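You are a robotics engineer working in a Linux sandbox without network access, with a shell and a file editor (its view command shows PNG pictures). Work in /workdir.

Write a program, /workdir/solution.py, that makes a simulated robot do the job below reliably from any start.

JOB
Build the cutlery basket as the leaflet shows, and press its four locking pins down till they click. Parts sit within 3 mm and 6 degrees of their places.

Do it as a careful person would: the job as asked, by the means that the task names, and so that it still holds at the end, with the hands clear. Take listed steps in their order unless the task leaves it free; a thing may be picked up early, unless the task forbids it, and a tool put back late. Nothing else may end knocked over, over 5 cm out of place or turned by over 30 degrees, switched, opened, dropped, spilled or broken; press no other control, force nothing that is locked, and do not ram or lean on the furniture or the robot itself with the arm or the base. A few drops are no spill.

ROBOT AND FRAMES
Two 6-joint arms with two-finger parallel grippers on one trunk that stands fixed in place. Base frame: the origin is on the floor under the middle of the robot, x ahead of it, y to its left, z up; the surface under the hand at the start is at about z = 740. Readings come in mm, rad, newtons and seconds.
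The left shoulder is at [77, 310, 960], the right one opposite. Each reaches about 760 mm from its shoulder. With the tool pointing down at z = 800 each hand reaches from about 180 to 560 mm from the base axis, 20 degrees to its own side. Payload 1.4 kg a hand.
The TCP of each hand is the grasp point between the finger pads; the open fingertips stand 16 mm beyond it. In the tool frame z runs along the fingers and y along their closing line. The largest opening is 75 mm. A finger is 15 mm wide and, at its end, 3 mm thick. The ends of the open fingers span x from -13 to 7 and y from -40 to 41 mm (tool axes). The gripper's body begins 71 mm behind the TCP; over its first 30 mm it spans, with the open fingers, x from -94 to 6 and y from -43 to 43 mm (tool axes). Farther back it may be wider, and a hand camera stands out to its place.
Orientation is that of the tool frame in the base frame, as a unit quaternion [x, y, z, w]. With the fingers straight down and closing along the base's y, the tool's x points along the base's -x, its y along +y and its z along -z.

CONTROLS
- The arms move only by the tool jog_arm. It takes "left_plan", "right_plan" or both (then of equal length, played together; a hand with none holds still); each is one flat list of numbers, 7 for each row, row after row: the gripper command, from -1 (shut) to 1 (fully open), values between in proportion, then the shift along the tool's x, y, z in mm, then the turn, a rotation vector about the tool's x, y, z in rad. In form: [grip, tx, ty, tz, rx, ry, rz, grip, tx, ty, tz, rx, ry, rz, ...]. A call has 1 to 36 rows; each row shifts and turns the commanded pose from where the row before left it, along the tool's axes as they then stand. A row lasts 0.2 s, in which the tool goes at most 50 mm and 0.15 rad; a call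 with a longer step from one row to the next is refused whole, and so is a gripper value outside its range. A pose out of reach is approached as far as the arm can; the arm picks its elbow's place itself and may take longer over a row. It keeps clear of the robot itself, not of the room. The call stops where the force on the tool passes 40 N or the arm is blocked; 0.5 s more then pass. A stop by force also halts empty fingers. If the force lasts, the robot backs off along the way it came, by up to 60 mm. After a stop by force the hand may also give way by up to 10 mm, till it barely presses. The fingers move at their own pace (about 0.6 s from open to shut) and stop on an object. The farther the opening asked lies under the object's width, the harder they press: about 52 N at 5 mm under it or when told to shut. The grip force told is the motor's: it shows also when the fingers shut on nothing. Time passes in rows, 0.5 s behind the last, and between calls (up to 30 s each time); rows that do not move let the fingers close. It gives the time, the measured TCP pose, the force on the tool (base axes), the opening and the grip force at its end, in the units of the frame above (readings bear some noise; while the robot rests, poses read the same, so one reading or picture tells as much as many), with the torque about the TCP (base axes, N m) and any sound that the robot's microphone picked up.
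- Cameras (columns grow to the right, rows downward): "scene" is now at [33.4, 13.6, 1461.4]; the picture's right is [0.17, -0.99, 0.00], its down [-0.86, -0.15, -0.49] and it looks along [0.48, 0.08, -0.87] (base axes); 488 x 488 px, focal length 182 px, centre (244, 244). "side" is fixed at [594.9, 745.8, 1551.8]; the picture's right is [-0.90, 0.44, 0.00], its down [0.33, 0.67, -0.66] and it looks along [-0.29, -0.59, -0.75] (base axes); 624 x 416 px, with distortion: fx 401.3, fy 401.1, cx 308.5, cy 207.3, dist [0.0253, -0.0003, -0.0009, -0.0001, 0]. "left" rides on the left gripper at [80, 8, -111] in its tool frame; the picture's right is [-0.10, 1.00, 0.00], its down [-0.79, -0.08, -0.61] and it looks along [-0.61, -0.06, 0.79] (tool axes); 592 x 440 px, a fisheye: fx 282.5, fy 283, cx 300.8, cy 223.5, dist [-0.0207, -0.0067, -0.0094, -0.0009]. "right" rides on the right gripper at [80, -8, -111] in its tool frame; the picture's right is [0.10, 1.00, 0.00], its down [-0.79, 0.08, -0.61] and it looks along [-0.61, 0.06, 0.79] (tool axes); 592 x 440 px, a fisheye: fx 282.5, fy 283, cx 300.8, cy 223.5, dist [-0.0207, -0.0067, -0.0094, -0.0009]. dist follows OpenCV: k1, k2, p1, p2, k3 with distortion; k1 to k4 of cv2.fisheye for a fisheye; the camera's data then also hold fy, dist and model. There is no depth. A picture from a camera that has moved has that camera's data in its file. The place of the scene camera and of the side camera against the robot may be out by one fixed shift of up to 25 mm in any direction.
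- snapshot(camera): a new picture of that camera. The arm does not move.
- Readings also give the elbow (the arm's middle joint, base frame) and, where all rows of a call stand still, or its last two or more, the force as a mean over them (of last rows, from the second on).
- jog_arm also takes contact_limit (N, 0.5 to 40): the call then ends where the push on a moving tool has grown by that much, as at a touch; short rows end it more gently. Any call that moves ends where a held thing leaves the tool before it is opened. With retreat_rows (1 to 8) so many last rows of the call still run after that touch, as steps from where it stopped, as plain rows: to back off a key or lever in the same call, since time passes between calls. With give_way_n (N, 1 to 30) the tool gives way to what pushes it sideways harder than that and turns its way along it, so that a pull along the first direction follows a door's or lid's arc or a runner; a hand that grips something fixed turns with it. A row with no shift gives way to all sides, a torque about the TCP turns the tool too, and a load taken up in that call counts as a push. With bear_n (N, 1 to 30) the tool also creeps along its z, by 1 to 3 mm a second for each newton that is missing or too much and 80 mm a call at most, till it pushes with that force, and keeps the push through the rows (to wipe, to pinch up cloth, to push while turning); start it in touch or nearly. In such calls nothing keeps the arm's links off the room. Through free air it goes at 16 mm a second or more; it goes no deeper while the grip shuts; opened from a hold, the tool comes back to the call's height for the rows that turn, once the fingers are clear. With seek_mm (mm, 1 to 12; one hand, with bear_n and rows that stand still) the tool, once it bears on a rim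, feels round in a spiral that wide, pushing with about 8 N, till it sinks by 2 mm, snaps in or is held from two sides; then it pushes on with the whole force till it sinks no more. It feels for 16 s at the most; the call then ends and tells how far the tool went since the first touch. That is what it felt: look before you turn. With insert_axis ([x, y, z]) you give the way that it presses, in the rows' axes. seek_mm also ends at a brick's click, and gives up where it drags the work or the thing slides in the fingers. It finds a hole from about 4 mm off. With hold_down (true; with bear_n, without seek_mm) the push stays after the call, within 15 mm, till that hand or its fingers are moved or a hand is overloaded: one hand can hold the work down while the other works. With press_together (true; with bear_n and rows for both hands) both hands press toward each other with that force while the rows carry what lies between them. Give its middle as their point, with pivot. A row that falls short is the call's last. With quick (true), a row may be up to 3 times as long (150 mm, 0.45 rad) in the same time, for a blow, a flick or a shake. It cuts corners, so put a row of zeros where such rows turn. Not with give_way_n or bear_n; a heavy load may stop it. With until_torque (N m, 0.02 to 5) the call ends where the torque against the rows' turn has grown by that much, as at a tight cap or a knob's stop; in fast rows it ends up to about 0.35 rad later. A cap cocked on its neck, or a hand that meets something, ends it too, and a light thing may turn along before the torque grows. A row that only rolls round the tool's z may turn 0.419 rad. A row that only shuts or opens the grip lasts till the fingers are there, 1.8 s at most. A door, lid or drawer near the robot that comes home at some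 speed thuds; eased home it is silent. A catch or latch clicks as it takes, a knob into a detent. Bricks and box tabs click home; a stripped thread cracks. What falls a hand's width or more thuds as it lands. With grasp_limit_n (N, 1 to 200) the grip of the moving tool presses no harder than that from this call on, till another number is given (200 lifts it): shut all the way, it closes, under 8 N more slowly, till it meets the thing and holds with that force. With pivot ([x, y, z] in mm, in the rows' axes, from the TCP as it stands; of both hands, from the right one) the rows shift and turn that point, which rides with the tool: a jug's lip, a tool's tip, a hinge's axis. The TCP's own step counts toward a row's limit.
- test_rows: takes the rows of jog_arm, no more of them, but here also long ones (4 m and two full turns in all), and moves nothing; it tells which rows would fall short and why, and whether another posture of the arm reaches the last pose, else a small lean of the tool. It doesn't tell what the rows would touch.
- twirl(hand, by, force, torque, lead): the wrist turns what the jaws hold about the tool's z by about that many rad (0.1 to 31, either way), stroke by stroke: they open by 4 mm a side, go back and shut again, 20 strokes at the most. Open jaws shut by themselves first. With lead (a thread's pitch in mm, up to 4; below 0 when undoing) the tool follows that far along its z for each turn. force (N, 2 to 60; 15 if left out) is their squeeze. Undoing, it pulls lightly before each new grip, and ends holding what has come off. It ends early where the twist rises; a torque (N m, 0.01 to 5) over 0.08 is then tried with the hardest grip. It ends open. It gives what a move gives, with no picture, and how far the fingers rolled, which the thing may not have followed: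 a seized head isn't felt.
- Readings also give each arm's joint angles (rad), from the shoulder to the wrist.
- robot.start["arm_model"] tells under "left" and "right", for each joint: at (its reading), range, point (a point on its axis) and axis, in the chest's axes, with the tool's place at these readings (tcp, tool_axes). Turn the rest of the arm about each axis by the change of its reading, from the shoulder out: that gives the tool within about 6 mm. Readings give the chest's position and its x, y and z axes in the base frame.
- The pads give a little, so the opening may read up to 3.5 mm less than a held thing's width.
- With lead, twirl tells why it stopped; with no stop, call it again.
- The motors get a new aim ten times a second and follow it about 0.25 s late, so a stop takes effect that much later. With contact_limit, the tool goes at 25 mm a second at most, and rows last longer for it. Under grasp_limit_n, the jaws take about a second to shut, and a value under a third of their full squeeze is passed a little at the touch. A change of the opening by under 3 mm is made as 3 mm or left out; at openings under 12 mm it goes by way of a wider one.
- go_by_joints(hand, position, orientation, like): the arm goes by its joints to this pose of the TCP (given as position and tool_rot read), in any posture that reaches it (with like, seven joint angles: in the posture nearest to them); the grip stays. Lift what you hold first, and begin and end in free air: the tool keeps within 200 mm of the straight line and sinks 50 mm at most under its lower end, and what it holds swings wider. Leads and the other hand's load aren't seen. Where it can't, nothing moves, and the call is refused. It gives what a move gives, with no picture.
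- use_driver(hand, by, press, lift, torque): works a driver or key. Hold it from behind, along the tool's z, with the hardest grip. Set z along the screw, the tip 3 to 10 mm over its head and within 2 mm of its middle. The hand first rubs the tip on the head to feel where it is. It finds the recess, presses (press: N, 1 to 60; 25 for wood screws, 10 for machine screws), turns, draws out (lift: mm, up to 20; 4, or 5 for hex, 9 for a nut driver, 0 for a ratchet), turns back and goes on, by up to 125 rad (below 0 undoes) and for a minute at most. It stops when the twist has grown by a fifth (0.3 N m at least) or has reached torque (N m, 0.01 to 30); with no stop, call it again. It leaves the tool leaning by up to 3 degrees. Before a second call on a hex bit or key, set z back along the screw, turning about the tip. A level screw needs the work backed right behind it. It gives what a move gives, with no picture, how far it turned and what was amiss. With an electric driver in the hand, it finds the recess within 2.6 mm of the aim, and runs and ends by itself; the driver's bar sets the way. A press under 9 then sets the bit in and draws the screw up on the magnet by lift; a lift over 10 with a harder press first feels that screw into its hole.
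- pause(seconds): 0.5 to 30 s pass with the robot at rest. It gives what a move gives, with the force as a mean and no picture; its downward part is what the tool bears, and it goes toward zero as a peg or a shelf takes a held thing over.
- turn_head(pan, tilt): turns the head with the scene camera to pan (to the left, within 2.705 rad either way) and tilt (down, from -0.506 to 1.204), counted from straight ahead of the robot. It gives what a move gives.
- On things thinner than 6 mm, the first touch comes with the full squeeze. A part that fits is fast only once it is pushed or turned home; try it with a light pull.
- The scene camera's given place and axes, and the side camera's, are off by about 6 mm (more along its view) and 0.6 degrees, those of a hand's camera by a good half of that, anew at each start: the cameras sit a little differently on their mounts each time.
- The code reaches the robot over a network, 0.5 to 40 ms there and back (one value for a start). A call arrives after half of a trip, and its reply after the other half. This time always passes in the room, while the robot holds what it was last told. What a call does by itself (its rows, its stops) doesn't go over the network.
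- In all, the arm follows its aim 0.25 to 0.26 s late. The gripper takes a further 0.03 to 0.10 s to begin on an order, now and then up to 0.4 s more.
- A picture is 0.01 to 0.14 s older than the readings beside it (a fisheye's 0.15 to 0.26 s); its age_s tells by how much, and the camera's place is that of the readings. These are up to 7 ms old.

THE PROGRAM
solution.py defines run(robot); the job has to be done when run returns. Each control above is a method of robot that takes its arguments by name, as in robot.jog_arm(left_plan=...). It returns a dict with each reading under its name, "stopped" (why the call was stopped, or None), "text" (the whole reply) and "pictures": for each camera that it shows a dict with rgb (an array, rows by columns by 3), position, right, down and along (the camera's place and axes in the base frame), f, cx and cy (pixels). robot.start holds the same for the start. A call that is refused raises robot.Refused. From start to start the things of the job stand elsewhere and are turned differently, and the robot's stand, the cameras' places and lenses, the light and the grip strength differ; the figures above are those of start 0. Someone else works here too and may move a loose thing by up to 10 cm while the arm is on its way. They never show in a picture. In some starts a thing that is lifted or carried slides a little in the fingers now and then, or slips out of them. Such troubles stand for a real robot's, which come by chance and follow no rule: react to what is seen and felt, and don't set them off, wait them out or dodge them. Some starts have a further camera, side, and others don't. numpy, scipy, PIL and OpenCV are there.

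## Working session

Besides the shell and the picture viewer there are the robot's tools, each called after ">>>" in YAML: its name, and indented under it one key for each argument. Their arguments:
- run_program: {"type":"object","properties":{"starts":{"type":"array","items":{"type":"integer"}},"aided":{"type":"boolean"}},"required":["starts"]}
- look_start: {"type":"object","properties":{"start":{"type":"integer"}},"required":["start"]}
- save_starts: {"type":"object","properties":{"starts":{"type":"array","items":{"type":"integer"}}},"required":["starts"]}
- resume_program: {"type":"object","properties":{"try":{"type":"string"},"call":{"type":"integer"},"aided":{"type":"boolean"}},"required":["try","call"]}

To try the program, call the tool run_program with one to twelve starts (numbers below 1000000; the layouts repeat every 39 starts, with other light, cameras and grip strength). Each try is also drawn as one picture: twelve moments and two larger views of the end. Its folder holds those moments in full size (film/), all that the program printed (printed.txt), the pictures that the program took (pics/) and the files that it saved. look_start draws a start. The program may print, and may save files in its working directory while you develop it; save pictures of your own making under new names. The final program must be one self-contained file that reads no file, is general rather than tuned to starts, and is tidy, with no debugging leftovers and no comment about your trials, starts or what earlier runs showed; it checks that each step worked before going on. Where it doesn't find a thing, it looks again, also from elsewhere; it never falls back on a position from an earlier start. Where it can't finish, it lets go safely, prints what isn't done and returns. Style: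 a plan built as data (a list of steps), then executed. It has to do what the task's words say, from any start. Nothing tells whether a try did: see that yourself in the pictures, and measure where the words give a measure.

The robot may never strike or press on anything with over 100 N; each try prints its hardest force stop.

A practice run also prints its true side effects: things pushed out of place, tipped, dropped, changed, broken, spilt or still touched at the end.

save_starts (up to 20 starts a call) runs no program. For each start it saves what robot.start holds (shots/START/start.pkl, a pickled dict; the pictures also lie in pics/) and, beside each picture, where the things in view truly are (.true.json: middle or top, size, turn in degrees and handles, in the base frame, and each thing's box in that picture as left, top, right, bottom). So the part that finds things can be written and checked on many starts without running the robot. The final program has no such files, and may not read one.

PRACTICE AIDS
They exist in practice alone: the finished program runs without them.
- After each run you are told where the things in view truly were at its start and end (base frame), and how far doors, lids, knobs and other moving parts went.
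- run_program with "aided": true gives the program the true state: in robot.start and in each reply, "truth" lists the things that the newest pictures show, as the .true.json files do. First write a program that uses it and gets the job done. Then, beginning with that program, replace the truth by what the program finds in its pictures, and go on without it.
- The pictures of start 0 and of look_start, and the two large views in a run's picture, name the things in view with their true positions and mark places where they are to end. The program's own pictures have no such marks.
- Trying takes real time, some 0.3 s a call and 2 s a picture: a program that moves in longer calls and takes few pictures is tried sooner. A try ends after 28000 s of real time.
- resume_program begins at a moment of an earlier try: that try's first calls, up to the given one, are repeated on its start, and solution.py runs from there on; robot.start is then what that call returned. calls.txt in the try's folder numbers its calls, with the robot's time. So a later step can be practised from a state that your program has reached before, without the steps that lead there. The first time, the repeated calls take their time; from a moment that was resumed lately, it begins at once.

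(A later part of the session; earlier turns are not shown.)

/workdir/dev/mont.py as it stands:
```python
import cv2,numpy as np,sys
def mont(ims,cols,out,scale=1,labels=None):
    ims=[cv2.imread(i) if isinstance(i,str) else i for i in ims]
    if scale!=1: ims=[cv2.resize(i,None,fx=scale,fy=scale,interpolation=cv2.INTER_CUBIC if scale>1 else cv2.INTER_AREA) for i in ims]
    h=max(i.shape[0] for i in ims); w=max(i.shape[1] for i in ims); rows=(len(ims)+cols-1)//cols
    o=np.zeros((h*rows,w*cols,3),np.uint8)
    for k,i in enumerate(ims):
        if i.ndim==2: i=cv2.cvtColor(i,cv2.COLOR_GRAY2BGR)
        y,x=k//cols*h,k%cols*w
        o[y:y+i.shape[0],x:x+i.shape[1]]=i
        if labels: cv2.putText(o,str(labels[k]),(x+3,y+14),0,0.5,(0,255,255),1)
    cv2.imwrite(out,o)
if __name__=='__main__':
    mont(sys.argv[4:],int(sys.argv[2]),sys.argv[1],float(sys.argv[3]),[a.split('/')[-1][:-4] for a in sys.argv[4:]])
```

```bash
cd /workdir && cmp solution.py runs/038_start309/solution.py && cp solution.py old/sol_b14_final.py && echo same; grep -c snap runs/038_start3*/calls.txt runs/038_start309/printed.txt; tail -5 runs/038_start309/calls.txt | cut -c1-200; ls runs/038_start309/film | tail -4
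```

```text
same
runs/038_start300/calls.txt:251
runs/038_start301/calls.txt:309
runs/038_start302/calls.txt:290
runs/038_start303/calls.txt:284
runs/038_start304/calls.txt:260
runs/038_start305/calls.txt:322
runs/038_start306/calls.txt:229
runs/038_start307/calls.txt:272
runs/038_start308/calls.txt:221
runs/038_start309/calls.txt:329
runs/038_start310/calls.txt:279
runs/038_start311/calls.txt:251
runs/038_start309/printed.txt:0
862 1522.0 s snapshot
863 1527.6 s jog_arm
864 1532.6 s jog_arm
865 1532.6 s snapshot
866 1537.5 s jog_arm
08_982s.png
09_1155s.png
10_1350s.png
11_1538s.png
```

View /workdir/runs/038_start309/film.png

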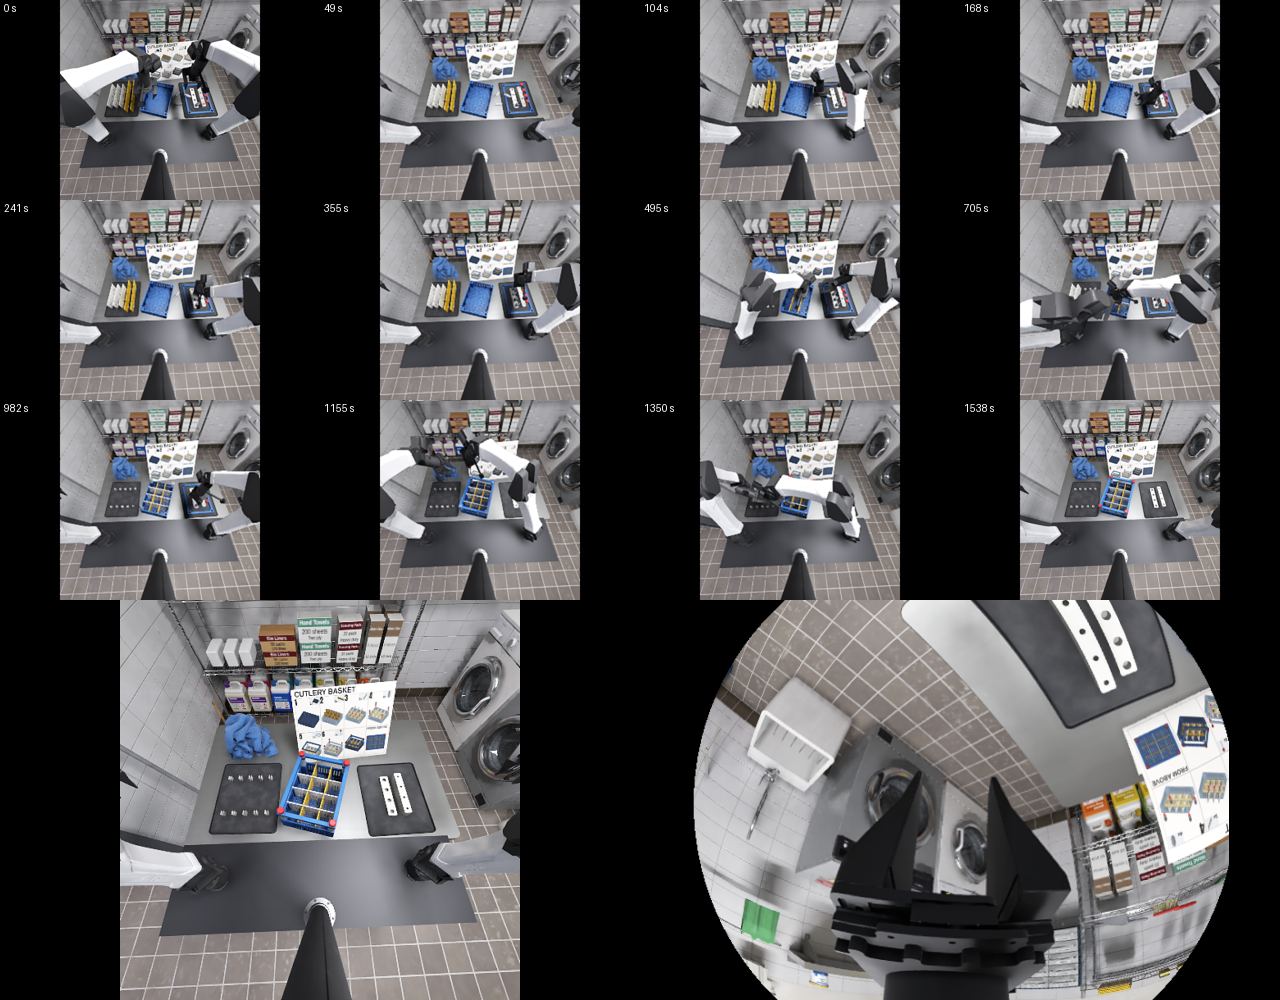

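View /workdir/runs/038_start302/film.png

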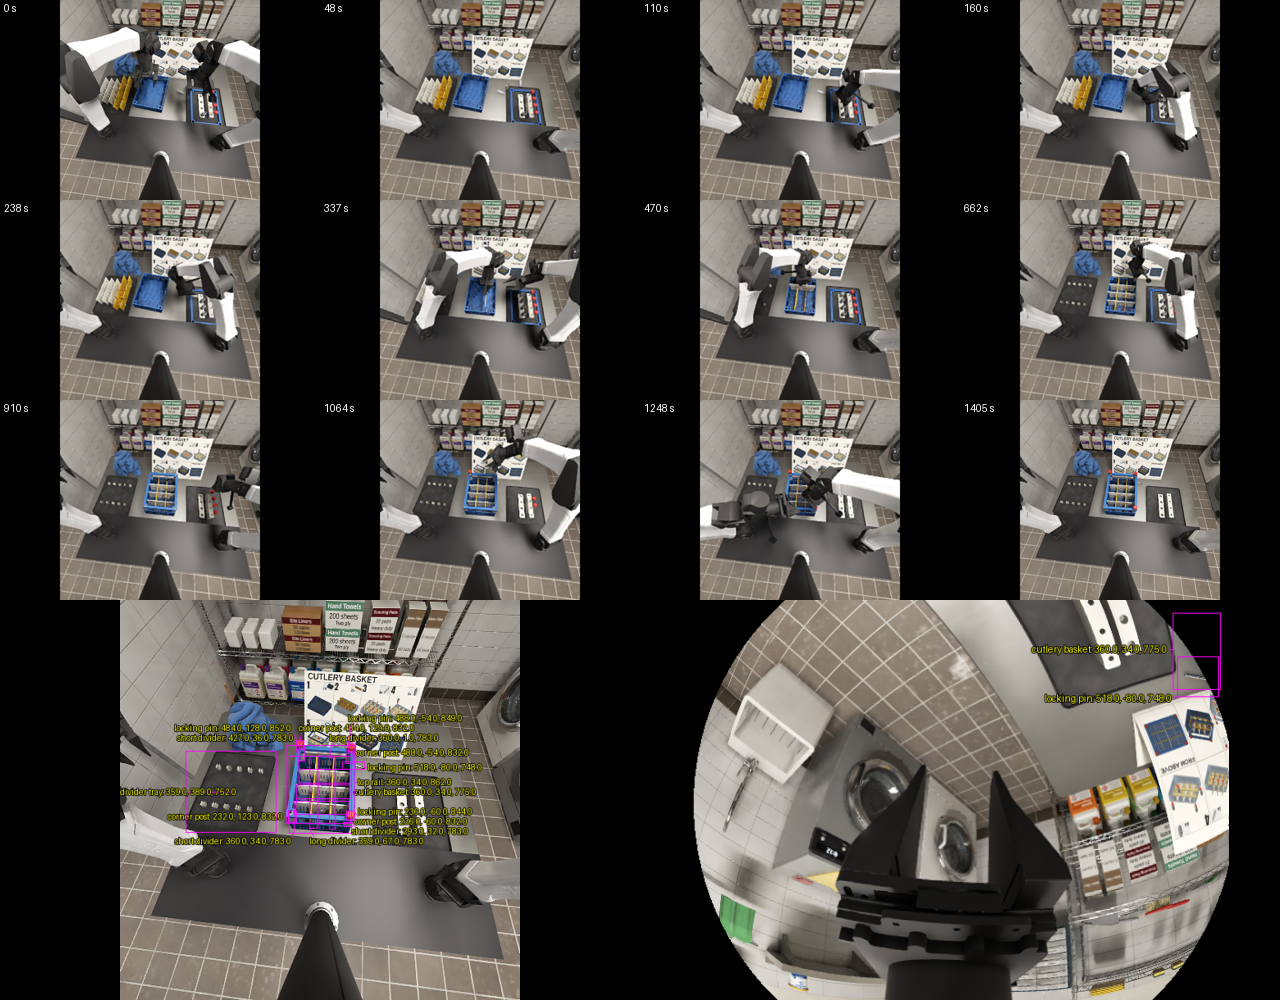

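```bash
cd /workdir/runs/038_start309 && fs=$(ls pics/*.png | sort -V | tail -6) && echo $fs && python3 ../../dev/mont.py /tmp/m.png 3 0.9 $fs
```

```text
pics/889_left.png pics/901_left.png pics/905_right.png pics/914_right.png pics/916_right.png pics/919_left.png
```

View /tmp/m.png

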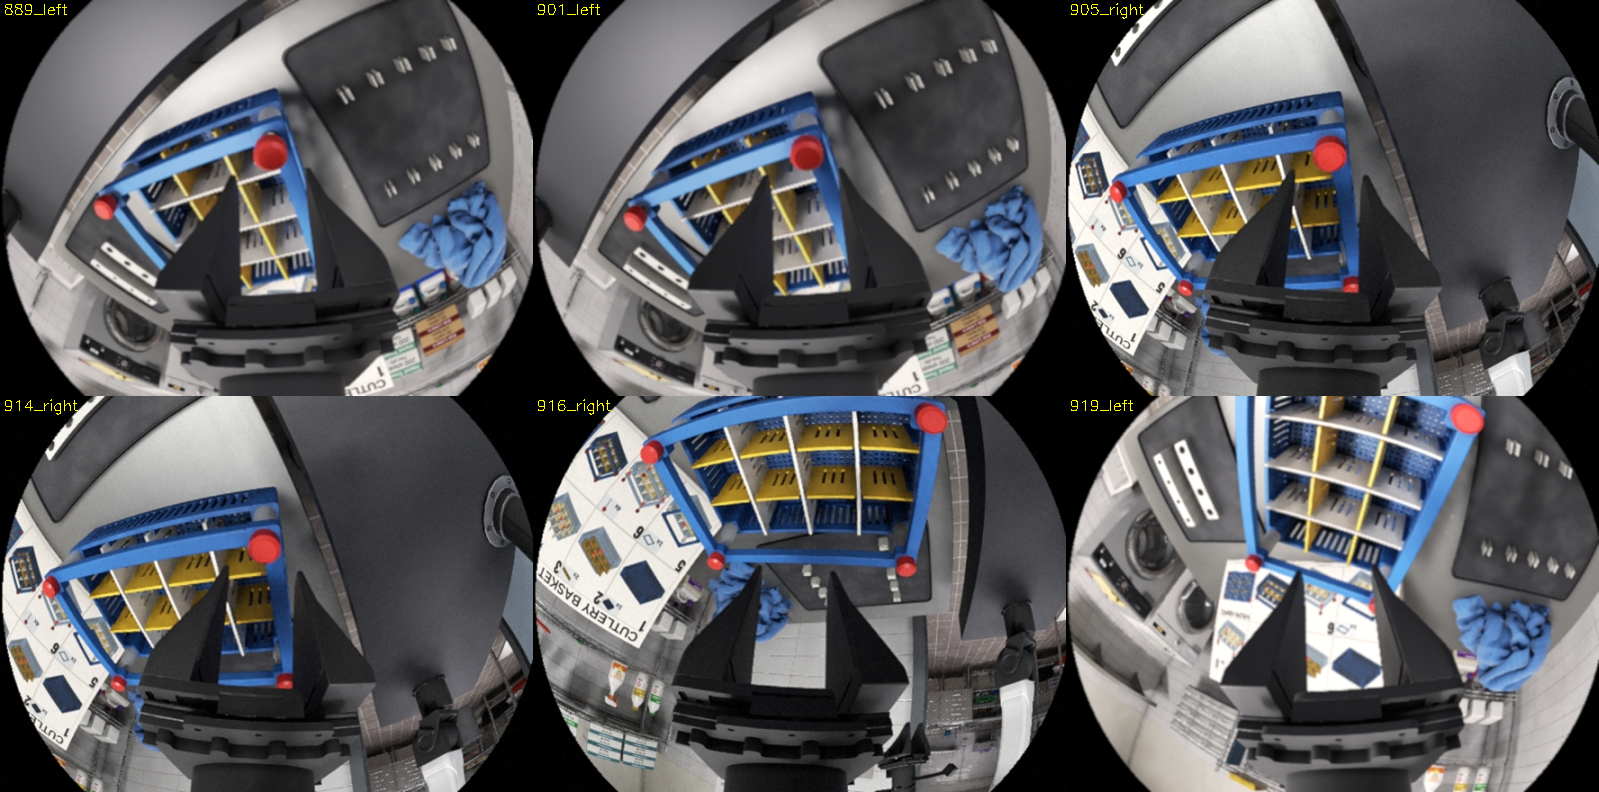

